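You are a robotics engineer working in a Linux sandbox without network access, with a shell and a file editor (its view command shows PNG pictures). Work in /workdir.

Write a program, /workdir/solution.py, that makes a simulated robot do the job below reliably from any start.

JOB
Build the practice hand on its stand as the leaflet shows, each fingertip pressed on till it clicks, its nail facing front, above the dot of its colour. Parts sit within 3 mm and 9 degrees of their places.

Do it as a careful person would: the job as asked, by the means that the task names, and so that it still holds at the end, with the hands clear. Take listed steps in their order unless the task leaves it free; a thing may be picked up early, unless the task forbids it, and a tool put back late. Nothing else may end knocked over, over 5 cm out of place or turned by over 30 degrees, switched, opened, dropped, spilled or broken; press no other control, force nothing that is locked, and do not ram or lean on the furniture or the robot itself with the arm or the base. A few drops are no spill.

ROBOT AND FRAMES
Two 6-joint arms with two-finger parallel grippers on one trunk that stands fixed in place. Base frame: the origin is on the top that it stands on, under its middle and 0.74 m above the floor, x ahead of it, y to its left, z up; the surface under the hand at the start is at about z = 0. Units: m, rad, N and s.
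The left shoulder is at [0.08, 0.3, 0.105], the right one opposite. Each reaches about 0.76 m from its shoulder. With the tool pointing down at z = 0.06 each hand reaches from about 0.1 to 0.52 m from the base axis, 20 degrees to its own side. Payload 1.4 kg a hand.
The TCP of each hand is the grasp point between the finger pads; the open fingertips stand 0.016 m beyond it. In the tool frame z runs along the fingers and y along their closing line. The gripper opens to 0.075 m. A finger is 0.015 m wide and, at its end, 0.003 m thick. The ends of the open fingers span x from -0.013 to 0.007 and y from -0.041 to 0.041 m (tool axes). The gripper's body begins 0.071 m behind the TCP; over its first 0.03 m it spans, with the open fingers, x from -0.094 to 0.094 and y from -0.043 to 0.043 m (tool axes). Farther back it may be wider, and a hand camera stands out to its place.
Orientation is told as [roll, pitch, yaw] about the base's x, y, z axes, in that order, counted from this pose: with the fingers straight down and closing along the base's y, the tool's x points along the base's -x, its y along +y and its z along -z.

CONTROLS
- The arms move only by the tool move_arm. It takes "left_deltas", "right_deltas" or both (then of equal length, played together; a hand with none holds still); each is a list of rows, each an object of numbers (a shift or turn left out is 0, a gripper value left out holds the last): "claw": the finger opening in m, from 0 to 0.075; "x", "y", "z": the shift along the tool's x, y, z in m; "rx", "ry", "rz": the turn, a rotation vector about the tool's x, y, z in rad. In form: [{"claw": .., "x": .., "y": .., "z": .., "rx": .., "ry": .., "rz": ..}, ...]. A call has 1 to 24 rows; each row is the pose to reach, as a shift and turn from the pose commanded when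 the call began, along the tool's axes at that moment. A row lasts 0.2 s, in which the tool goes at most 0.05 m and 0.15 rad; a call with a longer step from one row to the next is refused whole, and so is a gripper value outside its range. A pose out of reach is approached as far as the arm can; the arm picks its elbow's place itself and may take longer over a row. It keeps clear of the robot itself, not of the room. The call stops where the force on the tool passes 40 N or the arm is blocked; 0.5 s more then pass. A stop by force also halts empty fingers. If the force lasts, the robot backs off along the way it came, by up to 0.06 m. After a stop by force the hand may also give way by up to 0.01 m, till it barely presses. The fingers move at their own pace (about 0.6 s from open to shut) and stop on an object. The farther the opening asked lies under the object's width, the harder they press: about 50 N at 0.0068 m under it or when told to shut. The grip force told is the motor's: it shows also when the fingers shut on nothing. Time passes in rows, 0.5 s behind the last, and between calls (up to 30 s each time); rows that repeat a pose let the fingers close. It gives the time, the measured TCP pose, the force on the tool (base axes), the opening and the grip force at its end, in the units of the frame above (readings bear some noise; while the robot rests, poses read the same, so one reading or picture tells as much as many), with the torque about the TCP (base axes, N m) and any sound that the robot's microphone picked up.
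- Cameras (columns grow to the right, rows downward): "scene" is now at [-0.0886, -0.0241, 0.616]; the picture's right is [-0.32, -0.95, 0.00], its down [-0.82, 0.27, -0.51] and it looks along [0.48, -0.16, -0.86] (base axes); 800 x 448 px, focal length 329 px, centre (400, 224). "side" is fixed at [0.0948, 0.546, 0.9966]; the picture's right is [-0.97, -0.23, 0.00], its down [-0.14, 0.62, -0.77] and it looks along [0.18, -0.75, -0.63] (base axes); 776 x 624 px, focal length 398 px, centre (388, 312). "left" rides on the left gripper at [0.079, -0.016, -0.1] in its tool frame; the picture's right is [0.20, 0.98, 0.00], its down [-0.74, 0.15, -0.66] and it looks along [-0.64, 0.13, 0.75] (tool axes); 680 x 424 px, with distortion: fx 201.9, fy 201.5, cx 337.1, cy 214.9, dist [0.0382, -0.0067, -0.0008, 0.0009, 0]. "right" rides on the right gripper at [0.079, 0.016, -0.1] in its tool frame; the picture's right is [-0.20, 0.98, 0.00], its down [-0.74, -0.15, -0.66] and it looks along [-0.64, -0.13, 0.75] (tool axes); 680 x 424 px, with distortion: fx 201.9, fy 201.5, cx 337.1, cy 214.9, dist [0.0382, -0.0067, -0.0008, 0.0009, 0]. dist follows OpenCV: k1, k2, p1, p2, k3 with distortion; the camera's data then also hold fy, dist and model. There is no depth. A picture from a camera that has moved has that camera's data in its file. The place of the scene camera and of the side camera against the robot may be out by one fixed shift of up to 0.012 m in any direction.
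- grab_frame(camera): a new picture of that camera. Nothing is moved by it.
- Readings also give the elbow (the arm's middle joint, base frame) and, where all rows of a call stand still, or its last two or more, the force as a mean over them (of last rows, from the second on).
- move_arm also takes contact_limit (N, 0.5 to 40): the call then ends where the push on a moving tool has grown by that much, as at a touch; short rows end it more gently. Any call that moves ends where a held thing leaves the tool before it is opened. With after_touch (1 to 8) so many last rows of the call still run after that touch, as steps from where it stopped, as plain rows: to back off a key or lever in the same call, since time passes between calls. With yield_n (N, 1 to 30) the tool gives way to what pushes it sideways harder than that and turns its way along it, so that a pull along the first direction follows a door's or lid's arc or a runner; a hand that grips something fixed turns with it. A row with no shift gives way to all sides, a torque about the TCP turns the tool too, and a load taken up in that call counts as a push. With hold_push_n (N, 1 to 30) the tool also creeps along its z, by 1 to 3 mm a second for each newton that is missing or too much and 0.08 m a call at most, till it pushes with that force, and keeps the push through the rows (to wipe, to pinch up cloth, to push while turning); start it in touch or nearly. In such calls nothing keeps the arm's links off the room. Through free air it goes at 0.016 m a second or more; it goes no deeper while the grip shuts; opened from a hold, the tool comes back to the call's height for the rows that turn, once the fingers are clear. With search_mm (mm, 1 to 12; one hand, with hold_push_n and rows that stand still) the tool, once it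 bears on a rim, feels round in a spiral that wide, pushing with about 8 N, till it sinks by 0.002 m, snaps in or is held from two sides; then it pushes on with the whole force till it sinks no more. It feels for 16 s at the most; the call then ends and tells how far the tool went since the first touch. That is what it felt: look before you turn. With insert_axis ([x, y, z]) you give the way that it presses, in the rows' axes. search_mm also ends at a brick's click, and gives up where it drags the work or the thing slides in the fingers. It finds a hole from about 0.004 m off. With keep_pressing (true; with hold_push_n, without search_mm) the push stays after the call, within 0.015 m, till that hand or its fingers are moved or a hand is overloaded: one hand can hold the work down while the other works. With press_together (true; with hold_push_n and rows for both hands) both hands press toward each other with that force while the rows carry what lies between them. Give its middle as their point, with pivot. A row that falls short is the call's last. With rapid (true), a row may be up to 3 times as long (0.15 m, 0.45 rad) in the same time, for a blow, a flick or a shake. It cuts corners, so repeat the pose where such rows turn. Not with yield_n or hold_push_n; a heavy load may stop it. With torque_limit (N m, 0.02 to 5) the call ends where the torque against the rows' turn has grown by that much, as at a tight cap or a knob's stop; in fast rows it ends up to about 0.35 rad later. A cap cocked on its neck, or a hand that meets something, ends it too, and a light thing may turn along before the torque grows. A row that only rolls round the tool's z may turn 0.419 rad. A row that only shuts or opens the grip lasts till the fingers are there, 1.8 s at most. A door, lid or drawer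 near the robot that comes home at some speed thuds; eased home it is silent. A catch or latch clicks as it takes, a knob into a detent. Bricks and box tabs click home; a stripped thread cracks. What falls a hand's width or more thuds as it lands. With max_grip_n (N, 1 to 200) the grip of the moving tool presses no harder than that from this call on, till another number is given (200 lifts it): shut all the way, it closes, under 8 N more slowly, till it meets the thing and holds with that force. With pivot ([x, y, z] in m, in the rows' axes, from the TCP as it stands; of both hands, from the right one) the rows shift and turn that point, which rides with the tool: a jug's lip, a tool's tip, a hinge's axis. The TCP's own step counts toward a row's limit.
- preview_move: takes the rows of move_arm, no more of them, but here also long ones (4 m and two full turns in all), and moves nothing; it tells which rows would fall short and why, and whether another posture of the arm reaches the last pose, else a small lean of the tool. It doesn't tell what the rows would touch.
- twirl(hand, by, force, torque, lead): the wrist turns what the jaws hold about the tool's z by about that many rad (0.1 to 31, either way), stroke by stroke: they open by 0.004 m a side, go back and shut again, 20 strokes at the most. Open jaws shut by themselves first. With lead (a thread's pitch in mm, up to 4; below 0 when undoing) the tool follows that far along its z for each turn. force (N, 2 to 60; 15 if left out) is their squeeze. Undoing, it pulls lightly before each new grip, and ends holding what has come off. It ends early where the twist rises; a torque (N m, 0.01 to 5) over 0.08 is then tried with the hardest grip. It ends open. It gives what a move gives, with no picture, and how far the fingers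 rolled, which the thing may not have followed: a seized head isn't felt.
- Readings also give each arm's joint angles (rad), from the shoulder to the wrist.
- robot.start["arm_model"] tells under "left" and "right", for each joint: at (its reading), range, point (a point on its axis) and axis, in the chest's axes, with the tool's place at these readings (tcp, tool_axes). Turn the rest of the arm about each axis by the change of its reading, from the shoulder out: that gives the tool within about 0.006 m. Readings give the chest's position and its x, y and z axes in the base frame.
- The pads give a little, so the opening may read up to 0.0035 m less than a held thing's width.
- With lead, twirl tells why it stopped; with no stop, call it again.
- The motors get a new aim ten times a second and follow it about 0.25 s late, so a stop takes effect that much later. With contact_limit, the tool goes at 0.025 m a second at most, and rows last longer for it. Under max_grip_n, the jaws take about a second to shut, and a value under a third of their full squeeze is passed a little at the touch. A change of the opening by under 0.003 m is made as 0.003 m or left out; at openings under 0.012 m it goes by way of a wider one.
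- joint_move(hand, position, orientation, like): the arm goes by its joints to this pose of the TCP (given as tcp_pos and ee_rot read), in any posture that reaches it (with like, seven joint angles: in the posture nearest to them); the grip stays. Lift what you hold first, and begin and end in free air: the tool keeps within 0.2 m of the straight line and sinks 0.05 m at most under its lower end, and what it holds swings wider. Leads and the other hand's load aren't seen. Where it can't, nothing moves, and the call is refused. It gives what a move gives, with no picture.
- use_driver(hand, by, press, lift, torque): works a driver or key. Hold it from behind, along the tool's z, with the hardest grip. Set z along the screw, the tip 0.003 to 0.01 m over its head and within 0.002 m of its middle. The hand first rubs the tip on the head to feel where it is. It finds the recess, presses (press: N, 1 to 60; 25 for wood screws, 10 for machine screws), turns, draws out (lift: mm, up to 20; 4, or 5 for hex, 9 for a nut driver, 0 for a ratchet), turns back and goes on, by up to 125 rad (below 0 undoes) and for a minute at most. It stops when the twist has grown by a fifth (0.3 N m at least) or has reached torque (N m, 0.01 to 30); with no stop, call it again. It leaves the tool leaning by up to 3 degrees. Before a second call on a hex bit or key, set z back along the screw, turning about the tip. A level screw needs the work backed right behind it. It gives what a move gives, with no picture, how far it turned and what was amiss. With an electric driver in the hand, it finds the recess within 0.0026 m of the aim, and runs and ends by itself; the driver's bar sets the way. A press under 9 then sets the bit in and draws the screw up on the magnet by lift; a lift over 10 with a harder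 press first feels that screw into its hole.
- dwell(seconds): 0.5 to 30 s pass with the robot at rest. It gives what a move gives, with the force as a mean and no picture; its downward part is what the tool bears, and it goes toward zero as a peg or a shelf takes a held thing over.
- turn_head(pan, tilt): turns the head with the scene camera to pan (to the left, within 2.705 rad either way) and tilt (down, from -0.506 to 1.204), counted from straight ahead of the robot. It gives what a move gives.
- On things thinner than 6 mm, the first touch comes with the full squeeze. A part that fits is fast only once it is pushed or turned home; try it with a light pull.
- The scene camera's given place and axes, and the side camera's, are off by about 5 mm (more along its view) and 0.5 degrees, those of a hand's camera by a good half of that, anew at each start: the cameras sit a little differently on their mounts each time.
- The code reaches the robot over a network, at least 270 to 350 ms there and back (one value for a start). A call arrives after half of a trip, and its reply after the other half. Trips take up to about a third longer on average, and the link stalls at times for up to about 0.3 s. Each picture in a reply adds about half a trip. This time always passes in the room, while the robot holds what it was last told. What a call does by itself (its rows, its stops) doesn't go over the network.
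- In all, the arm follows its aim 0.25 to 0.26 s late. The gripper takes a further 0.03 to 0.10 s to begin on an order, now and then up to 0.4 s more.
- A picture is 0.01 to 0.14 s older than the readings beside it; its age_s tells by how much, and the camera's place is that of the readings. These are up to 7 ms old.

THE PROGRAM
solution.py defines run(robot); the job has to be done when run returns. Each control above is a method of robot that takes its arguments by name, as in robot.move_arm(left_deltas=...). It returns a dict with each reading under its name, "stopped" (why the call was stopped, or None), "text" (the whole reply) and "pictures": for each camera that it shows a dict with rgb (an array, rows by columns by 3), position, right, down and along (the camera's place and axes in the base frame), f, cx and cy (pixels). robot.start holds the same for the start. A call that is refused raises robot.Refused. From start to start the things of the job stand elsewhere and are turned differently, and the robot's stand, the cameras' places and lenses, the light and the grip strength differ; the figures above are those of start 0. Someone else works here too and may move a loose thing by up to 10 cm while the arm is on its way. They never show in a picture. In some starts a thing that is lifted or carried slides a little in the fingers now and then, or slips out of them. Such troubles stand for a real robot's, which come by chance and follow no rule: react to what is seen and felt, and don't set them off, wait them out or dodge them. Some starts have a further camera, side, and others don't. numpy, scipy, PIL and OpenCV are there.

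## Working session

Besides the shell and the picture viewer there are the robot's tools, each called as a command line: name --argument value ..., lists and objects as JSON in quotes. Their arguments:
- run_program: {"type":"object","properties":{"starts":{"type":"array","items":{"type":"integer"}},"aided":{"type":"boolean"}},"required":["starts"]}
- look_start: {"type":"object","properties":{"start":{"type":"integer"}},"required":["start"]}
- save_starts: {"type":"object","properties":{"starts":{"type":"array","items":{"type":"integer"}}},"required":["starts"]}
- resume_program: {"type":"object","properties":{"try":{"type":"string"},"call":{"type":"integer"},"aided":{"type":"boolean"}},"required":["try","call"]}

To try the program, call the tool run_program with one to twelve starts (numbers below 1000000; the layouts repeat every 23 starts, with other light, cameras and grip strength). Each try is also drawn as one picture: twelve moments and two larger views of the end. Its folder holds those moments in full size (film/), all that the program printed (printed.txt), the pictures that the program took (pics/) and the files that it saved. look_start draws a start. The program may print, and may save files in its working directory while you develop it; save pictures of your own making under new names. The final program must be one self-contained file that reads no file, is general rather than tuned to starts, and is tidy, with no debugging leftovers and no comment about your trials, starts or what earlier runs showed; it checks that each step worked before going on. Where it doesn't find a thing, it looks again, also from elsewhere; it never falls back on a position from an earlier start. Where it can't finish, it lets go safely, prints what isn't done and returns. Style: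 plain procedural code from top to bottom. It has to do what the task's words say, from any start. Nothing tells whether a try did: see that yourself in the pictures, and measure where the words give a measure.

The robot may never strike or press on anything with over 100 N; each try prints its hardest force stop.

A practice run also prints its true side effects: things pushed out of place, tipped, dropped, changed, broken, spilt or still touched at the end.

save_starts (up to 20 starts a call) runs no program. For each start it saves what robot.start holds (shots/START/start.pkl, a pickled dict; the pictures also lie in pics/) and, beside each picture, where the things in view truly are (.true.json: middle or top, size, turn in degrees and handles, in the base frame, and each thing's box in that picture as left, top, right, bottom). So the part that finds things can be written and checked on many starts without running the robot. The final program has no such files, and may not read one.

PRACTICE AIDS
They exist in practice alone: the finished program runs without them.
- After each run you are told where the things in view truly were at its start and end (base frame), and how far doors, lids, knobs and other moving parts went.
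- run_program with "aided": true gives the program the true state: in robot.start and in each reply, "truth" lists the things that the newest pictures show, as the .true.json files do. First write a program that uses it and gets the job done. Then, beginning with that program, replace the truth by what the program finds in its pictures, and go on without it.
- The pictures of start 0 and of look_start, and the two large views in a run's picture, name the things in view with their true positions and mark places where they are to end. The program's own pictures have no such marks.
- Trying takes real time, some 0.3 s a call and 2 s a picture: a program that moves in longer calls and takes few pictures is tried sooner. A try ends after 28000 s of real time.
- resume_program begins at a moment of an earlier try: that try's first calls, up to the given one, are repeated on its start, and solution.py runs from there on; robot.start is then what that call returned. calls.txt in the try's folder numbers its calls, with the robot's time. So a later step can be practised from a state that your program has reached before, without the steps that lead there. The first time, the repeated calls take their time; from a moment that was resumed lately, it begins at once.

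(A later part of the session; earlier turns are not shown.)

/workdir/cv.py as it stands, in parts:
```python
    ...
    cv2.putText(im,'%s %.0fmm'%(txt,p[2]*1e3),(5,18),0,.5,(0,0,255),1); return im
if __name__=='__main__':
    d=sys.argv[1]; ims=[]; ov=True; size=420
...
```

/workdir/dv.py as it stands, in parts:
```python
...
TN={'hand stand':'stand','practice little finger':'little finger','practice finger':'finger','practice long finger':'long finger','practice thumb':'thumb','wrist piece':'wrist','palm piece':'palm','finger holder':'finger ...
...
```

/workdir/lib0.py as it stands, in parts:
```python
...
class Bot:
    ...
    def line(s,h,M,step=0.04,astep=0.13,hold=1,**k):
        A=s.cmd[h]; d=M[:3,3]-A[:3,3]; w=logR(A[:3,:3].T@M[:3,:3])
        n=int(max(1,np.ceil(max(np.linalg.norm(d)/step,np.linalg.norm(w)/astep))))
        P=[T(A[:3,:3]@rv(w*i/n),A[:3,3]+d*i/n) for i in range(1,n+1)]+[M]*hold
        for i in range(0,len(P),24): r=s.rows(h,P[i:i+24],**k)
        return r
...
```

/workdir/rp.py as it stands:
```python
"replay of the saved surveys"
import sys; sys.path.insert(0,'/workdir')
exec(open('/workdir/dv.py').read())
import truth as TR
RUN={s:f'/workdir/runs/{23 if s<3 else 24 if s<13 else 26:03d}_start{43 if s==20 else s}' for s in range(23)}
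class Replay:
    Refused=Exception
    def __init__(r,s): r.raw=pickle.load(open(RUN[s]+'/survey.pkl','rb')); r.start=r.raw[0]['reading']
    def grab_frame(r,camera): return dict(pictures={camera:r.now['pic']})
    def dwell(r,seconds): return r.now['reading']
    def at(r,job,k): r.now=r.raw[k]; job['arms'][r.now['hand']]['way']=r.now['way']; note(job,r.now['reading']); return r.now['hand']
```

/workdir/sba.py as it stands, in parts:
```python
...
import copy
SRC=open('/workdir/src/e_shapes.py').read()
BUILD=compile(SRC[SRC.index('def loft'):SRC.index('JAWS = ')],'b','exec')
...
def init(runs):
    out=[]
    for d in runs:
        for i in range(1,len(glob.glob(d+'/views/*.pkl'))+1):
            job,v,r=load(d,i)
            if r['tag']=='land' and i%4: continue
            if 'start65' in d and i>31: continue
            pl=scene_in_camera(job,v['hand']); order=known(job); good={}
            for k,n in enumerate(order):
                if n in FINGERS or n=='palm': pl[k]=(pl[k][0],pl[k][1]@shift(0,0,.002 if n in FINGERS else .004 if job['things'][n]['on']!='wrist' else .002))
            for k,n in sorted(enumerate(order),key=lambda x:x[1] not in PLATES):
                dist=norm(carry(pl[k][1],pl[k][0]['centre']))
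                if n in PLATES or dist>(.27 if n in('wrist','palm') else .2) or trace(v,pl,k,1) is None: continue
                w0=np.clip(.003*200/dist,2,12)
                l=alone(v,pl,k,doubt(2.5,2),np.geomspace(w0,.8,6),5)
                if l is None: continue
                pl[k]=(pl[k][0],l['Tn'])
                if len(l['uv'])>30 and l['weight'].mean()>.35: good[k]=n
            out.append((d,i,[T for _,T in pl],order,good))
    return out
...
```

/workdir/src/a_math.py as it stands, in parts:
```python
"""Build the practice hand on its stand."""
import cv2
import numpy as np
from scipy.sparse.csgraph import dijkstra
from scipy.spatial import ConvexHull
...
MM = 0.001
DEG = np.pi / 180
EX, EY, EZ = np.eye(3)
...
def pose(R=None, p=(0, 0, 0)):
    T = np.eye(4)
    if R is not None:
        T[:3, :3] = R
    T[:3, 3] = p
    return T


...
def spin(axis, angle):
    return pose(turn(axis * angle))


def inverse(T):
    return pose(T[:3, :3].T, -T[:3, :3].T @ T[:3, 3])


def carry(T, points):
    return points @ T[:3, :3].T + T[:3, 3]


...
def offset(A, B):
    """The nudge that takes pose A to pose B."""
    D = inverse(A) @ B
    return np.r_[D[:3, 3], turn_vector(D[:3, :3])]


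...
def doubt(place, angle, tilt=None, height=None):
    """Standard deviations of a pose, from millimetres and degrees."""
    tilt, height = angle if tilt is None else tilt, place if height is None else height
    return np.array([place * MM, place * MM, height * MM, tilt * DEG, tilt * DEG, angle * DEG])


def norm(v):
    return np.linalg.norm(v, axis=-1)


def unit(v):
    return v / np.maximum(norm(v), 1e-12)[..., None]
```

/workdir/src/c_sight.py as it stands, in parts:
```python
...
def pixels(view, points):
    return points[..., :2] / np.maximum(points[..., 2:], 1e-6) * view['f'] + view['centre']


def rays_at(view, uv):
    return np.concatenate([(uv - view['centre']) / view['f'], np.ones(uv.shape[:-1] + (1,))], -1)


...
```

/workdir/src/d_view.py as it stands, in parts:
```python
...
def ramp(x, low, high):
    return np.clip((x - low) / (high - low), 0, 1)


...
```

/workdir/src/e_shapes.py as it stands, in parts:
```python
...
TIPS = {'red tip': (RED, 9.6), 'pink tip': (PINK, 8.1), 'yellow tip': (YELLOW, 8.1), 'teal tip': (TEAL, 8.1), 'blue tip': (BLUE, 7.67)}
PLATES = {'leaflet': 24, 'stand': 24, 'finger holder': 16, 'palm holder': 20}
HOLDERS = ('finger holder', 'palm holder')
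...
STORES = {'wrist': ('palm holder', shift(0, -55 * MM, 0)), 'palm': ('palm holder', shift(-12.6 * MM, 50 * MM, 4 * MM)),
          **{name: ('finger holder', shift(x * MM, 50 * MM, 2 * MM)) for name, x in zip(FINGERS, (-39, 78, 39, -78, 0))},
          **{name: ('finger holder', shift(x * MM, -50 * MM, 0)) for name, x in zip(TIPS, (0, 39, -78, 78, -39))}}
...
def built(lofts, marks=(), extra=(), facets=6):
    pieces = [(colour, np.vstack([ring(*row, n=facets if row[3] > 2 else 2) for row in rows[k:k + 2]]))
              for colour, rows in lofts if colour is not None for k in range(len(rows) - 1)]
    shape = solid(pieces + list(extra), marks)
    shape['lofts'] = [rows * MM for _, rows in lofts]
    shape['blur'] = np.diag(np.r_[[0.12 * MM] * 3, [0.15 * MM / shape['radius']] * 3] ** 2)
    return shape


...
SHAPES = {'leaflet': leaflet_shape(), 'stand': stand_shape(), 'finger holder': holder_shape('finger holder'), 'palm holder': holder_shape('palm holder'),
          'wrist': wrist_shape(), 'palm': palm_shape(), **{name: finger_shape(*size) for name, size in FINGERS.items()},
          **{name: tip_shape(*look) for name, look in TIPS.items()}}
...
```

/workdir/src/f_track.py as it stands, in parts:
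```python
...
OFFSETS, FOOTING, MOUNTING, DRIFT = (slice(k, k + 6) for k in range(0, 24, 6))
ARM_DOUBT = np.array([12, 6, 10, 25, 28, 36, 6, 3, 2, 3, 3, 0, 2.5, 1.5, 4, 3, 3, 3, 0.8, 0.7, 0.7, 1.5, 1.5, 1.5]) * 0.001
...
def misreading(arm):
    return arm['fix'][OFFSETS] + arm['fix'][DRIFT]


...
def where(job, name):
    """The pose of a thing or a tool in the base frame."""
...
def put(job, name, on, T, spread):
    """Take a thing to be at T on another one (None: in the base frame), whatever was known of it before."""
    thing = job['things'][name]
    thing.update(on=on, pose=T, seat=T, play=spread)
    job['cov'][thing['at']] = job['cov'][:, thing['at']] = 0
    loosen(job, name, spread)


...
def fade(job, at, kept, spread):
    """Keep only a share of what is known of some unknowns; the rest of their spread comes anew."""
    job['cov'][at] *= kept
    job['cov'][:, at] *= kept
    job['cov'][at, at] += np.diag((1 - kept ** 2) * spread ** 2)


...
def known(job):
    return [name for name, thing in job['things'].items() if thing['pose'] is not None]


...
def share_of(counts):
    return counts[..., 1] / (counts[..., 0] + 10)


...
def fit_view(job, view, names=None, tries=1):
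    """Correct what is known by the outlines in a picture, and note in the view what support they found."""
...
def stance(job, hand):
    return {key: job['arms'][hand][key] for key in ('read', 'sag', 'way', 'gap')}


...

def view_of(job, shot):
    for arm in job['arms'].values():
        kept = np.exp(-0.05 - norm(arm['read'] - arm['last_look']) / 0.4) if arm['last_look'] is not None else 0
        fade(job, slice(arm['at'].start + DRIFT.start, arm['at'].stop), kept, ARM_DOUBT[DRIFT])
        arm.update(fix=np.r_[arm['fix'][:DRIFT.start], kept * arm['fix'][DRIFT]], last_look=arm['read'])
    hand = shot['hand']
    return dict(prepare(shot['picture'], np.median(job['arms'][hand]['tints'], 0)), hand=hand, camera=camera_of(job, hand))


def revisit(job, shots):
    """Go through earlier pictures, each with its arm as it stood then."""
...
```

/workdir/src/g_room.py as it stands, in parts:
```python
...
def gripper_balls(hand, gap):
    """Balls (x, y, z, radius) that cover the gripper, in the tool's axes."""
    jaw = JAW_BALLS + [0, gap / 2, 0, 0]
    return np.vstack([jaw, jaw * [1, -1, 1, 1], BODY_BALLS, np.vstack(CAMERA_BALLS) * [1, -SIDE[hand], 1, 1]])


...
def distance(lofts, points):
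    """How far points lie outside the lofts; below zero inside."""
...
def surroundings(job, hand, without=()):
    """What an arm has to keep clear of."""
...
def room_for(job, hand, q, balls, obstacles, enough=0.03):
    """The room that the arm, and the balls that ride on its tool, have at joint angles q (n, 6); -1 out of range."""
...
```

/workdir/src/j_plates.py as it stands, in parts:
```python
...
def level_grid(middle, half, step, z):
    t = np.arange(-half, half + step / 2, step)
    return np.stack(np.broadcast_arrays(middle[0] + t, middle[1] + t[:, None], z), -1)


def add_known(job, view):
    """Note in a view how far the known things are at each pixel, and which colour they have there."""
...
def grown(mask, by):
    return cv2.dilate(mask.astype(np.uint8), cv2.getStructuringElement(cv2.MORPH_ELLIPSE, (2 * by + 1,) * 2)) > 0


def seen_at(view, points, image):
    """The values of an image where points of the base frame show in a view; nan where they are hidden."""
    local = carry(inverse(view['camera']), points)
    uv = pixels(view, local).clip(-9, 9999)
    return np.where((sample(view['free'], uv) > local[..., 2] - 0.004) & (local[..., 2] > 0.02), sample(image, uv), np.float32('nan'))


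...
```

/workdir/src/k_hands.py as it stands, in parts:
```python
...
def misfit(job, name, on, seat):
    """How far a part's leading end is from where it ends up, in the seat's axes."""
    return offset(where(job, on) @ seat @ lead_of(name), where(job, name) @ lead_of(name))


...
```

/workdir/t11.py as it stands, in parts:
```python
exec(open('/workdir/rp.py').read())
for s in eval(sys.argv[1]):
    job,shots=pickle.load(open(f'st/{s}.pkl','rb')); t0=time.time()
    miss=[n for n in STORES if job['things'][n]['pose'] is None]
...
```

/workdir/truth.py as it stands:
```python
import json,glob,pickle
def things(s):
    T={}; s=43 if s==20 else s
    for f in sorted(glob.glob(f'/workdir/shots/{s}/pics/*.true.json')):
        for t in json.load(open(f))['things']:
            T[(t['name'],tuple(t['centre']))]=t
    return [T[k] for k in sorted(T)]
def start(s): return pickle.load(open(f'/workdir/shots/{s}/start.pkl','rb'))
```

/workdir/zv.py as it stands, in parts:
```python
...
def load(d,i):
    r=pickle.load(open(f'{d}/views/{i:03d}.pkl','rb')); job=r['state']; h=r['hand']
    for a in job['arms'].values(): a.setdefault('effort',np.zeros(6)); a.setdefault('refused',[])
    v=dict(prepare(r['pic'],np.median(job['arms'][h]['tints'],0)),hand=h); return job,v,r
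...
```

```bash
cd /workdir; export OMP_NUM_THREADS=1 OPENBLAS_NUM_THREADS=1; python - <<'E'
import re
p='src/f_track.py'; s=open(p).read()
s=s.replace('''def view_of(job, shot):
    for arm in job['arms'].values():
        kept = np.exp(-0.05 - norm(arm['read'] - arm['last_look']) / 0.4) if arm['last_look'] is not None else 0
        fade(job, slice(arm['at'].start + DRIFT.start, arm['at'].stop), kept, ARM_DOUBT[DRIFT])
        arm.update(fix=np.r_[arm['fix'][:DRIFT.start], kept * arm['fix'][DRIFT]], last_look=arm['read'])
    hand = shot['hand']
''','''def drift(job):
    """What the readings were last off by holds the less, the farther the arms have gone since."""
    for arm in job['arms'].values():
        kept = np.exp(-0.05 - norm(arm['read'] - arm['last_look']) / 0.4) if arm['last_look'] is not None else 0
        fade(job, slice(arm['at'].start + DRIFT.start, arm['at'].stop), kept, ARM_DOUBT[DRIFT])
        arm.update(fix=np.r_[arm['fix'][:DRIFT.start], kept * arm['fix'][DRIFT]], last_look=arm['read'])


def view_of(job, shot):
    drift(job)
    hand = shot['hand']
''')
open(p,'w').write(s)
p='src/a_math.py'; s=open(p).read()
s=s.replace("import cv2\nimport numpy as np\n","from copy import deepcopy\n\nimport cv2\nimport numpy as np\nfrom scipy import ndimage\n")
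open(p,'w').write(s)
E
cat > src/j_spots.py <<'E'


# ---------------------------------------------------------------- finding parts that lie about

def unexplained(job, view):
    """How much each pixel looks like a part that is not known yet; nan where a known thing could look the same."""
    add_known(job, view)
    nails = np.max([view['like'][colour] for colour, _ in TIPS.values()], 0) * ~grown(view['colour'] == PURPLE, 3)
    masked = grown(np.isin(view['colour'], (WHITE, *HUES)), 3) | (view['free'] == 0)
    return np.where(masked, np.float32('nan'), np.maximum(view['like'][SKIN], nails))


def find_spots(job, shots):
    """Lumps within reach at which the pictures agree on a part's colours, the surest first."""
    grid = np.array([level_grid((0.3, 0), 0.9, 0.005, z)[:, 90:280] for z in (0.012, 0.028, 0.045, 0.065)])
    votes = np.zeros((2,) + grid.shape[:-1], np.float32)
    for view in revisit(job, shots):
        image = unexplained(job, view)
        seen = seen_at(view, grid, np.where(np.isnan(image), image, cv2.dilate(np.nan_to_num(image), np.ones((3, 3), np.uint8))))
        weight = ramp(norm(grid - view['camera'][:3, 3]), 0.9, 0.5) * ~np.isnan(seen)
        votes += [weight * np.nan_to_num(seen), weight]
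    reached = np.min([norm(grid - FOOT[hand][:3, 3]) for hand in HANDS], 0) < 0.72
    share, spots = reached * votes[0] / (votes[1] + 1), []
    while share.max() > 0.45:
        at = np.unravel_index(share.argmax(), share.shape)
        labels = ndimage.label(share > 0.8 * share[at], np.ones((3, 3, 3)))[0]
        lump = grid[labels == labels[at]]
        middle = lump.mean(0)
        spots.append(dict(middle=middle, radius=np.clip(norm(lump - middle).max(), 0.02, 0.08), share=share[at]))
        share[norm((grid - middle)[..., :2]) < spots[-1]['radius'] + 0.02] = 0
    return spots


def tangent_planes(view, image, spot):
    """Planes through the camera (outward normal, offset, weight) that touch the blob which a view shows at a spot."""
    local = carry(inverse(view['camera']), spot['middle'])
    uv, reach = pixels(view, local), spot['radius'] / max(local[2], 0.05) * view['f'][0]
    labels, count = ndimage.label(grown(np.nan_to_num(image) > 0.4, 1))
    v, u = np.nonzero(np.nan_to_num(image) > 0.4)
    votes = np.bincount(labels[v, u], norm(np.c_[u, v] - uv) < 0.8 * reach, count + 1)
    blob = np.c_[u, v][votes[labels[v, u]] > max(0.2 * votes.max(), 6)]
    if not len(blob):
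        return np.zeros((0, 5))
    angles = np.arange(0, 360, 22.5) * DEG
    ways = np.c_[np.cos(angles), np.sin(angles)]
    touch = blob[(blob @ ways.T).argmax(0)]
    rays = rays_at(view, touch + 0.5 * ways)
    normals = unit(np.c_[ways, -(ways * rays[:, :2]).sum(1)]) @ view['camera'][:3, :3].T
    free = ~grown(np.isnan(image), 2)[touch[:, 1], touch[:, 0]]
    return np.c_[normals, normals @ view['camera'][:3, 3], np.full(len(ways), 1 / (0.0008 + 0.005 * norm(local)))][free]


def ground_at(job, place):
    """The height of what a loose part would rest on there."""
    tops = [PLATES[name] * MM for name in known(job) if name in ('stand', *HOLDERS)
            and distance(SHAPES[name]['lofts'][:1], carry(inverse(where(job, name)), place[None]) * [1, 1, 0] - 0.005 * EZ) < 0]
    return max(tops, default=0.0)


def touching_poses(name, planes, ground, turns):
    """For each turn of a part, the place at which it best touches the planes and the ground, and the misfit."""
    lofts = [rows for rows in SHAPES[name]['lofts']]
    coloured, whole = (SHAPES[name][key].astype(np.float32) for key in ('coloured', 'hull'))
    normals, weights = np.vstack([planes[:, :3], -EZ]), np.r_[planes[:, 4], 1 / 0.001]
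    reach = [(normal @ turns).astype(np.float32) @ points.T for normal, points in zip(normals, [coloured] * len(planes) + [whole])]
    left, weight = np.r_[planes[:, 3], -ground] - np.array([each.max(1) for each in reach]).T, np.ones((len(turns), 1))
    for _ in range(3):
        weighted = (weight * weights ** 2)[..., None] * normals
        places = np.linalg.solve(weighted.transpose(0, 2, 1) @ normals + np.eye(3), weighted.transpose(0, 2, 1) @ left[..., None])[..., 0]
        errors = (left - places @ normals.T) * weights
        weight = 1 / (1 + errors ** 2 / 4)
    return places, np.log1p(errors ** 2 / 4).mean(1)


def guesses_for(job, name, planes, ground):
    """The different poses in which a part fits best between the planes, as (misfit, name, pose)."""
    random = job['random']
    turns = Rotation.from_quat(random.normal(size=(5000, 4))).as_matrix()
    for spread in (0.12, 0.04):
        best = turns[touching_poses(name, planes, ground, turns)[1].argsort()[:300]]
        turns = np.vstack([best, np.repeat(best, 9, 0) @ Rotation.from_rotvec(random.normal(0, spread, (2700, 3))).as_matrix()])
    places, misfits = touching_poses(name, planes, ground, turns)
    guesses = []
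    while len(guesses) < 12 and np.isfinite(misfits.min()):
        k = misfits.argmin()
        guesses.append((misfits[k], name, pose(turns[k], places[k])))
        for T in alike(name, guesses[-1][2]):
            misfits[np.einsum('nij,ij->n', turns, T[:3, :3]) > 1 + 2 * np.cos(28 * DEG)] = np.inf
    return guesses


def alike(name, T):
    """The poses in which a part looks and fits as it does at T."""
    return [T] if name in TIPS or name == 'palm' else [T, T @ spin(EZ, np.pi)]


def try_guesses(job, shots, guesses):
    """Fit each guess to the pictures; gives them as (share of the outline borne out, name, pose)."""
    forks = [dict(job, **deepcopy({key: job[key] for key in ('arms', 'things', 'cov')})) for _ in guesses]
    for fork, (_, name, T) in zip(forks, guesses):
        put(fork, name, None, T, doubt(2.5, 9))
    for _ in range(2):
        counts = np.zeros((len(forks), 2))
        for view in revisit(job, shots):
            for fork, (_, name, _), count in zip(forks, guesses, counts):
                fork['arms'][view['hand']].update(stance(job, view['hand']))
                drift(fork)
                fit_view(fork, view, [name])
                count += [(len(line['uv']), line['weight'].sum()) for line in view['lines'].values()] [0] if view['lines'] else 0
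    return [(share, name, where(fork, name)) for fork, (_, name, _), share in zip(forks, guesses, share_of(counts))]
E
python - <<'E'
p='/workdir/src/e_shapes.py'; s=open(p).read()
s=s.replace('''    shape['lofts'] = [rows * MM for _, rows in lofts]
''','''    shape['lofts'] = [rows * MM for _, rows in lofts]
    for key, points in (('hull', shape['bulk']), ('coloured', np.vstack([points for colour, points in pieces + list(extra) if colour != STEEL]))):
        shape[key] = points[ConvexHull(points).vertices]
''')
open(p,'w').write(s)
E
cat > t12.py <<'E'
exec(open('/workdir/rp.py').read())
def closeups(s):
    out={}
    for f in sorted(glob.glob(RUN[s]+'/views/*.pkl')):
        r=pickle.load(open(f,'rb'))
        if r['tag']!='survey': out.setdefault(r['tag'],[]).append(dict(hand=r['hand'],picture=r['pic'],stance={k:r['state']['arms'][r['hand']][k] for k in('read','sag','way','gap')}))
    return out
def crop(job,v,name,size=240):
    T=inverse(v['camera'])@where(job,name); p=carry(T,SHAPES[name]['centre']); uv=pixels(v,p); r=1.3*SHAPES[name]['radius']/p[2]*v['f'][0]
    z=size/(2*r); M=np.array([[z,0,size/2-.5-z*uv[0]],[0,z,size/2-.5-z*uv[1]]])
    im=cv2.warpAffine((np.clip(v['rgb'][:,:,::-1]*.85,0,1)**.8*255).astype(np.uint8),M,(size,size),flags=cv2.INTER_CUBIC)
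    if name in v['lines']:
        l=v['lines'][name]
        for q,w in zip(l['uv']@M[:,:2].T+M[:,2],l['weight']): cv2.circle(im,(int(q[0]*16),int(q[1]*16)),14,(0,220,0) if w>.2 else (0,0,255),-1,cv2.LINE_AA,4)
    return im
if __name__=='__main__':
  for s in eval(sys.argv[1]):
    job,shots=pickle.load(open(f'st/{s}.pkl','rb')); C=closeups(s)
    miss=[n for n in STORES if job['things'][n]['pose'] is None]
    tr={TN[t['name']]:t for t in TR.things(s) if TN.get(t['name']) in miss}
    sp=find_spots(job,shots); print(s,'spots',len(sp))
    for spot in sp:
        d,m=min((norm((spot['middle']-t['centre'])[:2]),m) for m,t in tr.items())
        if d>.05: print('   other',spot['middle'],'%.3f %.2f'%(spot['radius'],spot['share'])); continue
        if m not in C or m not in miss: print('   no closeups',m,m in miss); continue
        t0=time.time(); planes=[]
        for v in revisit(job,C[m]):
            fit_view(job,v,tries=3); planes.append(tangent_planes(v,unexplained(job,v),spot))
        planes=np.vstack(planes); t1=time.time()
        G=sorted((g for n in miss for g in guesses_for(job,n,planes,ground_at(job,spot['middle']))),key=lambda g:g[0]); t2=time.time()
        G=[g for g in G if g[0]<G[0][0]*1.5+.1][:24]
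        res=try_guesses(job,C[m],G); o=np.argsort([-r[0] for r in res]); b=res[o[0]]
        c=carry(b[2],SHAPES[b[1]]['centre'])
        dif=lambda T:min(norm(offset(A,T)[3:]) for A in alike(b[1],b[2]))/DEG
        print('  ',m,'->',b[1],'r%.0f'%(spot['radius']*1e3),len(planes),'mis %.2f'%G[o[0]][0],'rank',o[0],'/',len(G),' '.join('%.0f@%.0f'%(res[k][0]*100,dif(res[k][2])) for k in o[:6]),'| dc',((c-tr[m]['centre'])*1e3).round(),'tilt %.0f/%d'%(np.arccos(b[2][2,2])/DEG,tr[m]['tilt']),'yaw %.0f/%.0f'%(np.arctan2(b[2][1,0],b[2][0,0])/DEG,tr[m]['yaw']),'%.0f+%.0f+%.0fs'%(t1-t0,t2-t1,time.time()-t2),flush=True)
        put(job,b[1],None,b[2],doubt(2,3)); miss.remove(b[1]); ims=[]
        for v in revisit(job,C[m]): fit_view(job,v); ims.append(crop(job,v,b[1]))
        while len(ims)<4: ims.append(ims[0]*0)
        cv2.putText(ims[0],'%d %s'%(s,b[1]),(3,15),0,.5,(0,0,255),1); cv2.imwrite(f'v/loose_{s:02d}_{m[:4]}.png',np.hstack(ims[:4]))
    pickle.dump((job,shots),open(f'st/{s}b.pkl','wb'))
E
python t12.py '[0,4,8]' > o1 & python t12.py '[3,17,20]' > o2; wait; cat o1 o2
```

```text
0 spots 4
   wrist -> wrist r40 62 mis 0.03 rank 0 / 1 82@0 | dc [ 1.  1. -0.] tilt 8/8 yaw -174/-175 1+1+0s
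   thumb -> thumb r22 64 mis 0.02 rank 0 / 10 63@0 59@30 59@17 52@59 51@77 47@177 | dc [1. 1. 0.] tilt 1/0 yaw -22/156 1+0+1s
   other [ 0.672 -0.434  0.018] 0.020 0.71
   other [ 0.63  -0.425  0.065] 0.020 0.45
4 spots 4
   wrist -> wrist r37 64 mis 0.06 rank 0 / 2 58@0 34@172 | dc [9. 1. 1.] tilt 94/95 yaw 96/-83 1+1+0s
   thumb -> thumb r37 64 mis 0.04 rank 0 / 10 61@0 60@9 54@34 52@47 49@88 46@176 | dc [-5.  1.  0.] tilt 0/0 yaw 87/-92 1+1+1s
   yellow tip -> yellow tip r37 64 mis 0.06 rank 2 / 11 72@0 71@3 70@5 57@41 56@58 53@70 | dc [-2.  0.  0.] tilt 91/91 yaw 20/21 2+0+1s
   other [ 0.671 -0.442  0.017] 0.020 0.72
8 spots 5
   palm -> palm r69 60 mis 0.05 rank 0 / 1 63@0 | dc [-6. -2. -0.] tilt 92/92 yaw -115/-115 1+1+0s
   wrist -> wrist r47 64 mis 0.34 rank 0 / 4 79@0 79@0 79@0 30@171 | dc [-6. -2. -1.] tilt 8/8 yaw -30/-29 1+1+1s
   thumb -> thumb r43 64 mis 0.03 rank 0 / 10 62@0 61@9 57@28 53@76 52@53 49@177 | dc [-7. -2. -0.] tilt 2/0 yaw -78/-86 1+0+1s
   other [0.653 0.686 0.058] 0.032 0.51
   other [-0.078 -0.384  0.025] 0.027 0.51
3 spots 4
   yellow tip -> yellow tip r38 64 mis 0.03 rank 0 / 21 73@0 72@2 72@4 69@10 62@40 61@4 | dc [6. 0. 0.] tilt 92/92 yaw -178/-178 2+1+2s
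   teal tip -> teal tip r40 64 mis 0.04 rank 0 / 11 71@0 71@1 70@1 60@49 52@85 52@65 | dc [ 6.  1. -0.] tilt 94/92 yaw -47/-47 1+1+1s
   other [ 0.678 -0.435  0.016] 0.021 0.70
   thumb -> thumb r39 64 mis 0.03 rank 1 / 10 56@0 54@18 54@66 51@86 47@35 44@176 | dc [ 6. -1. -0.] tilt 88/89 yaw -80/98 1+0+1s
17 spots 5
   blue tip -> blue tip r20 59 mis 0.15 rank 4 / 22 66@0 65@2 64@6 60@54 59@42 59@9 | dc [7. 1. 1.] tilt 82/81 yaw -157/-157 1+1+2s
   yellow tip -> yellow tip r20 64 mis 0.06 rank 2 / 10 70@0 70@1 69@6 57@68 55@69 52@89 | dc [8. 2. 0.] tilt 91/92 yaw 91/90 1+1+1s
   thumb -> thumb r25 64 mis 0.04 rank 1 / 11 55@0 54@15 52@47 51@89 50@40 47@71 | dc [9. 1. 0.] tilt 89/89 yaw -12/167 1+0+1s
   other [-0.072 -0.383  0.012] 0.020 0.59
   other [-0.044 -0.341  0.065] 0.020 0.45
20 spots 8
   thumb -> thumb r22 62 mis 0.02 rank 0 / 10 64@0 61@14 59@25 54@54 52@69 46@178 | dc [ 3.  1. -0.] tilt 0/0 yaw 62/-118 2+1+1s
   palm -> palm r80 35 mis 0.11 rank 0 / 1 60@0 | dc [9. 4. 0.] tilt 48/48 yaw -40/-41 1+0+0s
   other [-0.068 -0.373  0.012] 0.020 0.58
   other [0.628 0.672 0.015] 0.032 0.58
   other [0.645 0.535 0.045] 0.020 0.54
   other [0.477 0.701 0.037] 0.029 0.52
   other [-0.017 -0.365  0.065] 0.020 0.46
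   other [0.57  0.767 0.046] 0.049 0.46
```

```bash
cd /workdir; export OMP_NUM_THREADS=1 OPENBLAS_NUM_THREADS=1; python t12.py '[1,2,5,6,7,9,10,11,12]' > o1 & python t12.py '[13,14,15,16,18,19,21,22]' > o2; wait; cat o1 o2 | grep -v other
```

```text
1 spots 3
   thumb -> thumb r30 64 mis 0.04 rank 1 / 11 59@0 56@10 55@42 53@64 53@85 53@59 | dc [-3. -5.  1.] tilt 88/89 yaw -165/16 1+0+1s
2 spots 3
   thumb -> thumb r26 64 mis 0.04 rank 1 / 10 59@0 54@45 52@41 51@74 50@80 44@176 | dc [ 2. -1.  0.] tilt 1/0 yaw 94/97 1+0+1s
5 spots 4
   thumb -> thumb r20 64 mis 0.01 rank 3 / 12 56@0 55@9 52@26 51@84 50@68 50@55 | dc [-3. -4.  0.] tilt 90/89 yaw 173/175 1+1+1s
   pink tip -> pink tip r38 64 mis 0.03 rank 1 / 22 71@0 71@0 70@3 63@3 61@23 61@17 | dc [-7. -3.  1.] tilt 91/91 yaw -2/-2 1+1+2s
   yellow tip -> yellow tip r36 64 mis 0.05 rank 1 / 12 74@0 74@3 73@4 61@55 55@61 54@87 | dc [-5. -4. -0.] tilt 91/92 yaw 154/154 1+0+1s
6 spots 3
   thumb -> thumb r39 64 mis 0.03 rank 2 / 11 59@0 59@14 56@32 53@74 53@38 50@75 | dc [3. 3. 1.] tilt 1/0 yaw 149/161 1+1+1s
   pink tip -> pink tip r26 61 mis 0.05 rank 0 / 11 69@0 68@3 68@1 58@15 56@42 48@91 | dc [4. 3. 1.] tilt 91/92 yaw -151/-153 1+0+1s
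7 spots 4
   thumb -> thumb r20 64 mis 0.08 rank 0 / 9 63@0 62@10 55@46 53@45 52@78 41@176 | dc [ 3.  2. -0.] tilt 0/0 yaw -22/149 1+0+1s
9 spots 4
   wrist -> wrist r49 64 mis 0.32 rank 3 / 4 64@0 64@1 43@174 29@88 | dc [4. 2. 1.] tilt 95/95 yaw -116/-116 1+1+1s
   thumb -> thumb r21 64 mis 0.02 rank 0 / 11 59@0 58@14 55@24 55@57 53@73 49@178 | dc [4. 4. 0.] tilt 1/0 yaw 6/-177 2+0+1s
10 spots 4
   palm -> palm r69 57 mis 0.10 rank 0 / 2 78@0 39@180 | dc [-4. -3.  0.] tilt 0/0 yaw 125/125 1+1+0s
   thumb -> thumb r22 64 mis 0.02 rank 0 / 11 60@0 59@14 58@21 55@54 54@53 52@77 | dc [-10.  -7.   1.] tilt 2/0 yaw -105/76 1+1+1s
   pink tip -> pink tip r34 58 mis 0.06 rank 1 / 11 70@0 69@2 68@3 56@61 53@81 52@90 | dc [-10.  -5.   1.] tilt 91/92 yaw 21/22 1+0+1s
11 spots 5
   thumb -> thumb r21 64 mis 0.08 rank 2 / 11 61@0 61@8 58@22 54@35 50@65 48@78 | dc [-7. -1. -1.] tilt 0/0 yaw -39/150 1+1+1s
   no closeups wrist True
   teal tip -> teal tip r20 64 mis 0.07 rank 1 / 11 73@0 72@1 71@3 71@3 53@75 47@100 | dc [-7. -1.  1.] tilt 91/92 yaw -83/-82 1+1+1s
   no closeups teal tip False
12 spots 2
   thumb -> thumb r25 48 mis 0.08 rank 11 / 12 60@0 59@3 59@12 55@27 54@42 54@83 | dc [15.  0. -1.] tilt 0/0 yaw 164/-23 1+0+1s
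13 spots 3
   yellow tip -> yellow tip r23 59 mis 0.03 rank 0 / 10 65@0 64@5 62@5 56@40 42@51 42@125 | dc [5. 1. 1.] tilt 90/91 yaw -24/-21 2+1+1s
   thumb -> thumb r36 64 mis 0.03 rank 1 / 10 52@0 51@17 49@76 48@76 48@47 44@177 | dc [3. 2. 0.] tilt 89/89 yaw -85/-84 1+0+1s
14 spots 8
   teal tip -> teal tip r20 64 mis 0.03 rank 0 / 10 78@0 78@2 77@1 65@52 56@90 56@66 | dc [3. 1. 0.] tilt 91/92 yaw 60/61 2+1+1s
   no closeups palm True
   no closeups wrist True
   no closeups thumb True
15 spots 4
   thumb -> thumb r22 64 mis 0.07 rank 0 / 10 61@0 60@10 55@58 54@45 52@76 45@178 | dc [ 9.  4. -1.] tilt 1/0 yaw 36/44 1+1+1s
   wrist -> wrist r56 59 mis 0.05 rank 0 / 1 75@0 | dc [11.  6.  0.] tilt 7/7 yaw -81/99 1+0+0s
16 spots 5
   wrist -> wrist r59 41 mis 0.05 rank 0 / 2 60@0 43@178 | dc [9. 3. 0.] tilt 94/95 yaw -77/103 0+0+0s
18 spots 5
   thumb -> thumb r22 64 mis 0.02 rank 1 / 10 62@0 62@11 59@23 53@64 50@76 41@177 | dc [ 1. -1. -1.] tilt 0/0 yaw -121/62 1+1+1s
   red tip -> red tip r23 62 mis 0.05 rank 1 / 11 73@0 72@1 72@1 69@10 54@51 52@98 | dc [-0. -2. -0.] tilt 88/88 yaw -82/-81 2+0+1s
19 spots 2
   thumb -> thumb r37 64 mis 0.03 rank 2 / 11 59@0 59@22 58@39 51@49 50@81 46@75 | dc [ 3. -4.  0.] tilt 1/0 yaw -37/160 1+0+1s
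21 spots 3
   no closeups thumb True
22 spots 3
   thumb -> thumb r21 61 mis 0.03 rank 1 / 10 57@0 54@26 52@25 49@61 48@71 39@176 | dc [ 3.  1. -0.] tilt 1/0 yaw -46/-48 1+1+1s
   teal tip -> teal tip r27 64 mis 0.05 rank 0 / 11 73@0 72@1 71@2 61@57 60@49 54@83 | dc [3. 0. 1.] tilt 92/92 yaw 29/29 2+0+1s
```

```bash
cd /workdir; for d in runs/024_start11 runs/026_start14 runs/026_start21 runs/026_start16 runs/024_start12; do echo == $d; grep -v "look" $d/log.txt | cut -c1-220 | head -30; done; python - <<'E'
import truth as TR
for s in range(23):
    for t in TR.things(s):
        if t['name'] in('wax warmer','purple t-shirt'): print(s,t['name'],t['centre'],t['size'],t['yaw'])
E
```

```text
== runs/024_start11
   TROUBLE travel there is no free way
   TROUBLE travel there is no free way
   TROUBLE travel there is no free way
   TROUBLE travel there is no free way
close thumb 0.14
close thumb 0.14
close thumb 0.14
close thumb 0.18
close teal tip 0.14
close teal tip 0.14
close teal tip 0.22
close teal tip 0.18
== runs/026_start14
close teal tip 0.18
close teal tip 0.22
close teal tip 0.18
close teal tip 0.18
   TROUBLE travel there is no free way
   TROUBLE travel there is no free way
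   TROUBLE travel there is no free way
   TROUBLE travel there is no free way
   TROUBLE travel there is no free way
   TROUBLE travel there is no free way
   TROUBLE travel there is no free way
   TROUBLE travel there is no free way
   TROUBLE travel there is no free way
   TROUBLE travel there is no free way
   TROUBLE travel there is no free way
== runs/026_start21
   TROUBLE travel there is no free way
== runs/026_start16
close wrist 0.27
   TROUBLE travel there is no free way
close wrist 0.27
close wrist 0.27
   TROUBLE travel there is no free way
== runs/024_start12
close thumb 0.18
   ! call 39 move_arm None ["right hand out of reach, approached as far as the arm can: row 11 (row 11: the arm would meet the robot's body; short by 0.004 m and 0.017 rad)"]
close thumb 0.18
   ! call 41 move_arm None ["right hand out of reach, approached as far as the arm can: row 9 (row 9: the arm would meet the robot's body; short by 0.004 m and 0.052 rad)"]
close thumb 0.22
   TROUBLE travel there is no free wayTraceback (most recent call last):
  File "<stdin>", line 4, in <module>
KeyError: 'size'
```

```bash
cd /workdir; export OMP_NUM_THREADS=1 OPENBLAS_NUM_THREADS=1; python - <<'E'
import truth as TR
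for s in range(23):
    for t in TR.things(s):
        if t['name'] in('wax warmer','purple t-shirt'): print(s,{k:v for k,v in t.items() if k not in('box',)})
E
cat > t13.py <<'E'
exec(open('/workdir/rp.py').read())
def stand_at(job,h,q): job['arms'][h].update(read=q-misreading(job['arms'][h]),sag=0*q,way=0*q)
for s in (0,11,14,21):
    job,shots=pickle.load(open(f'st/{s}b.pkl','rb'))
    for h in HANDS: stand_at(job,h,PARKED[h])
    for h in HANDS:
        print(s,h,(room_for(job,h,np.array([PARKED[h]]+SURVEYS[h]),gripper_balls(h,.075),surroundings(job,h))*1e3).round())
E
python t13.py
```

```text
0 {'name': 'purple t-shirt', 'centre': [0.449, -0.806, 0.046], 'corners': [[0.544, -0.908, 0.015], [0.529, -0.711, 0.005], [0.403, -0.689, 0.01], [0.361, -0.892, 0.068]], 'top_z': 0.141, 'own_corners': [[0.547, -0.849, 0.002], [0.515, -0.83, 0.002], [0.545, -0.767, 0.031], [0.544, -0.78, 0.004]], 'lies_open': 0.12, 'neck': [0.39, -0.785, 0.079]}
3 {'name': 'purple t-shirt', 'centre': [0.449, -0.806, 0.046], 'corners': [[0.544, -0.908, 0.015], [0.529, -0.711, 0.005], [0.403, -0.689, 0.01], [0.361, -0.892, 0.068]], 'top_z': 0.141, 'own_corners': [[0.547, -0.849, 0.002], [0.515, -0.83, 0.002], [0.545, -0.767, 0.031], [0.544, -0.78, 0.004]], 'lies_open': 0.12, 'neck': [0.39, -0.785, 0.079]}
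4 {'name': 'purple t-shirt', 'centre': [0.449, -0.806, 0.046], 'corners': [[0.544, -0.908, 0.015], [0.529, -0.711, 0.005], [0.403, -0.689, 0.01], [0.361, -0.892, 0.068]], 'top_z': 0.141, 'own_corners': [[0.547, -0.849, 0.002], [0.515, -0.83, 0.002], [0.545, -0.767, 0.031], [0.544, -0.78, 0.004]], 'lies_open': 0.12, 'neck': [0.39, -0.785, 0.079]}
5 {'name': 'purple t-shirt', 'centre': [0.449, -0.806, 0.046], 'corners': [[0.544, -0.908, 0.015], [0.529, -0.711, 0.005], [0.403, -0.689, 0.01], [0.361, -0.892, 0.068]], 'top_z': 0.141, 'own_corners': [[0.547, -0.849, 0.002], [0.515, -0.83, 0.002], [0.545, -0.767, 0.031], [0.544, -0.78, 0.004]], 'lies_open': 0.12, 'neck': [0.39, -0.785, 0.079]}
6 {'name': 'purple t-shirt', 'centre': [0.449, -0.806, 0.046], 'corners': [[0.544, -0.908, 0.015], [0.529, -0.711, 0.005], [0.403, -0.689, 0.01], [0.361, -0.892, 0.068]], 'top_z': 0.141, 'own_corners': [[0.547, -0.849, 0.002], [0.515, -0.83, 0.002], [0.545, -0.767, 0.031], [0.544, -0.78, 0.004]], 'lies_open': 0.12, 'neck': [0.39, -0.785, 0.079]}
10 {'name': 'purple t-shirt', 'centre': [0.449, -0.706, 0.046], 'corners': [[0.544, -0.808, 0.015], [0.529, -0.611, 0.005], [0.403, -0.589, 0.01], [0.361, -0.792, 0.068]], 'top_z': 0.141, 'own_corners': [[0.547, -0.749, 0.002], [0.515, -0.73, 0.002], [0.545, -0.667, 0.031], [0.544, -0.68, 0.004]], 'lies_open': 0.12, 'neck': [0.39, -0.685, 0.079]}
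13 {'name': 'purple t-shirt', 'centre': [0.449, -0.806, 0.046], 'corners': [[0.544, -0.908, 0.015], [0.529, -0.711, 0.005], [0.403, -0.689, 0.01], [0.361, -0.892, 0.068]], 'top_z': 0.141, 'own_corners': [[0.547, -0.849, 0.002], [0.515, -0.83, 0.002], [0.545, -0.767, 0.031], [0.544, -0.78, 0.004]], 'lies_open': 0.12, 'neck': [0.39, -0.785, 0.079]}
19 {'name': 'purple t-shirt', 'centre': [0.449, -0.806, 0.046], 'corners': [[0.544, -0.908, 0.015], [0.529, -0.711, 0.005], [0.403, -0.689, 0.01], [0.361, -0.892, 0.068]], 'top_z': 0.141, 'own_corners': [[0.547, -0.849, 0.002], [0.515, -0.83, 0.002], [0.545, -0.767, 0.031], [0.544, -0.78, 0.004]], 'lies_open': 0.12, 'neck': [0.39, -0.785, 0.079]}
21 {'name': 'wax warmer', 'centre': [0.521, -0.203, -0.156], 'size': [0.063, 0.039, 0.1], 'yaw': 135.0, 'tilt': 0, 'foot_top_z': [-0.206, -0.106]}
0 left [30. 30. 30. 30. 30. 30. 30.]
0 right [30. 30. 30. 30. 30. 30. 30.]
11 left [30. 30. 30. 30. 30. 30. 30.]
11 right [30. 30. 30. 30. 30. 30. 30.]
14 left [   30. -1000. -1000. -1000. -1000. -1000. -1000.]
14 right [30. 30. 30. 30. 30. 30. 30.]
21 left [30. 30. 30. 30. 30. 30. 30.]
21 right [30. 30. 30. 30. 30. 30. 30.]
```

```bash
cd /workdir; ls old runs | head -80; ls runs/022_start*/ | head -30; grep -l "snap\|click" old/* | head
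```

```text
old:
a_math.py
c_sight.py
collect.py
d_view.py
src_020

runs:
020_start19
020_start42
020_start65
021_start19
022_start2
022_start42
023_start0
023_start1
023_start2
024_start10
024_start11
024_start12
024_start3
024_start4
024_start5
024_start6
024_start7
024_start8
024_start9
025_start2
026_start13
026_start14
026_start15
026_start16
026_start17
026_start18
026_start19
026_start21
026_start22
026_start43
runs/022_start2/:
calls.txt
cp_blue.pkl
cp_blue_held.pkl
cp_index.pkl
cp_index_held.pkl
cp_little.pkl
cp_little_held.pkl
cp_long.pkl
cp_long_held.pkl
cp_palm.pkl
cp_palm_held.pkl
cp_pink.pkl
cp_pink_held.pkl
cp_red.pkl
cp_red_held.pkl
cp_ring.pkl
cp_ring_held.pkl
cp_teal.pkl
cp_teal_held.pkl
cp_thumb.pkl
cp_thumb_held.pkl
cp_wrist.pkl
cp_wrist_held.pkl
cp_yellow.pkl
cp_yellow_held.pkl
film
film.png
pics
printed.txtgrep: old/src_020: Is a directory
```

```bash
cd /workdir; export OMP_NUM_THREADS=1 OPENBLAS_NUM_THREADS=1; cat > t14.py <<'E'
exec(open('/workdir/rp.py').read())
for s in range(23):
    job,shots=pickle.load(open(f'st/{s}b.pkl','rb'))
    o=[]
    for n in STORES:
        t=job['things'][n]
        if t['pose'] is not None and t['on'] is None and t['pose'][2,2]<.9:
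            up=t['pose'][2,:3]; o.append('%s up-roll %.0f'%(n,np.arctan2(up[0],-up[1])/DEG))
    Y=lambda n:np.arctan2(where(job,n)[1,0],where(job,n)[0,0])/DEG
    print(s,'stand',where(job,'stand')[:2,3],'%.0f'%Y('stand'),'fh %.0f'%Y('finger holder'),'ph %.0f'%Y('palm holder'),o)
E
python t14.py
```

```text
0 stand [ 0.214 -0.191] 91 fh -100 ph -84 []
1 stand [0.139 0.056] 4 fh -87 ph -96 ['thumb up-roll 7']
2 stand [ 0.397 -0.278] 116 fh 135 ph 138 []
3 stand [ 0.276 -0.21 ] 57 fh -86 ph -98 ['thumb up-roll 128', 'yellow tip up-roll 172', 'teal tip up-roll -179']
4 stand [ 0.282 -0.225] -19 fh -91 ph -84 ['wrist up-roll 0', 'yellow tip up-roll -178']
5 stand [ 0.222 -0.205] 108 fh -91 ph -104 ['thumb up-roll 135', 'pink tip up-roll -177', 'yellow tip up-roll -179']
6 stand [ 0.251 -0.207] 75 fh -90 ph -93 ['pink tip up-roll 174']
7 stand [ 0.404 -0.268] -27 fh 135 ph 142 []
8 stand [ 0.313 -0.214] 123 fh 135 ph 152 ['palm up-roll 180']
9 stand [ 0.417 -0.21 ] 112 fh 135 ph 151 ['wrist up-roll 180']
10 stand [ 0.203 -0.192] 10 fh -91 ph -90 ['pink tip up-roll -179']
11 stand [0.202 0.057] 32 fh -90 ph -81 ['teal tip up-roll 180']
12 stand [ 0.425 -0.241] 26 fh 137 ph 167 []
13 stand [ 0.252 -0.186] 1 fh -86 ph -89 ['thumb up-roll 105', 'yellow tip up-roll -156']
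14 stand [ 0.346 -0.222] -107 fh 137 ph 125 ['teal tip up-roll 179']
15 stand [ 0.357 -0.241] -30 fh 135 ph 146 []
16 stand [ 0.437 -0.236] -159 fh 137 ph 137 ['wrist up-roll 3']
17 stand [ 0.412 -0.25 ] 157 fh 135 ph 140 ['thumb up-roll -18', 'yellow tip up-roll 173', 'blue tip up-roll 179']
18 stand [ 0.435 -0.22 ] 4 fh 135 ph 125 ['red tip up-roll 170']
19 stand [ 0.274 -0.218] 143 fh -90 ph -99 []
20 stand [ 0.402 -0.26 ] 109 fh 135 ph 140 ['palm up-roll 180']
21 stand [ 0.35  -0.169] -119 fh 135 ph 159 []
22 stand [ 0.365 -0.26 ] -155 fh 136 ph 123 ['teal tip up-roll 179']
```

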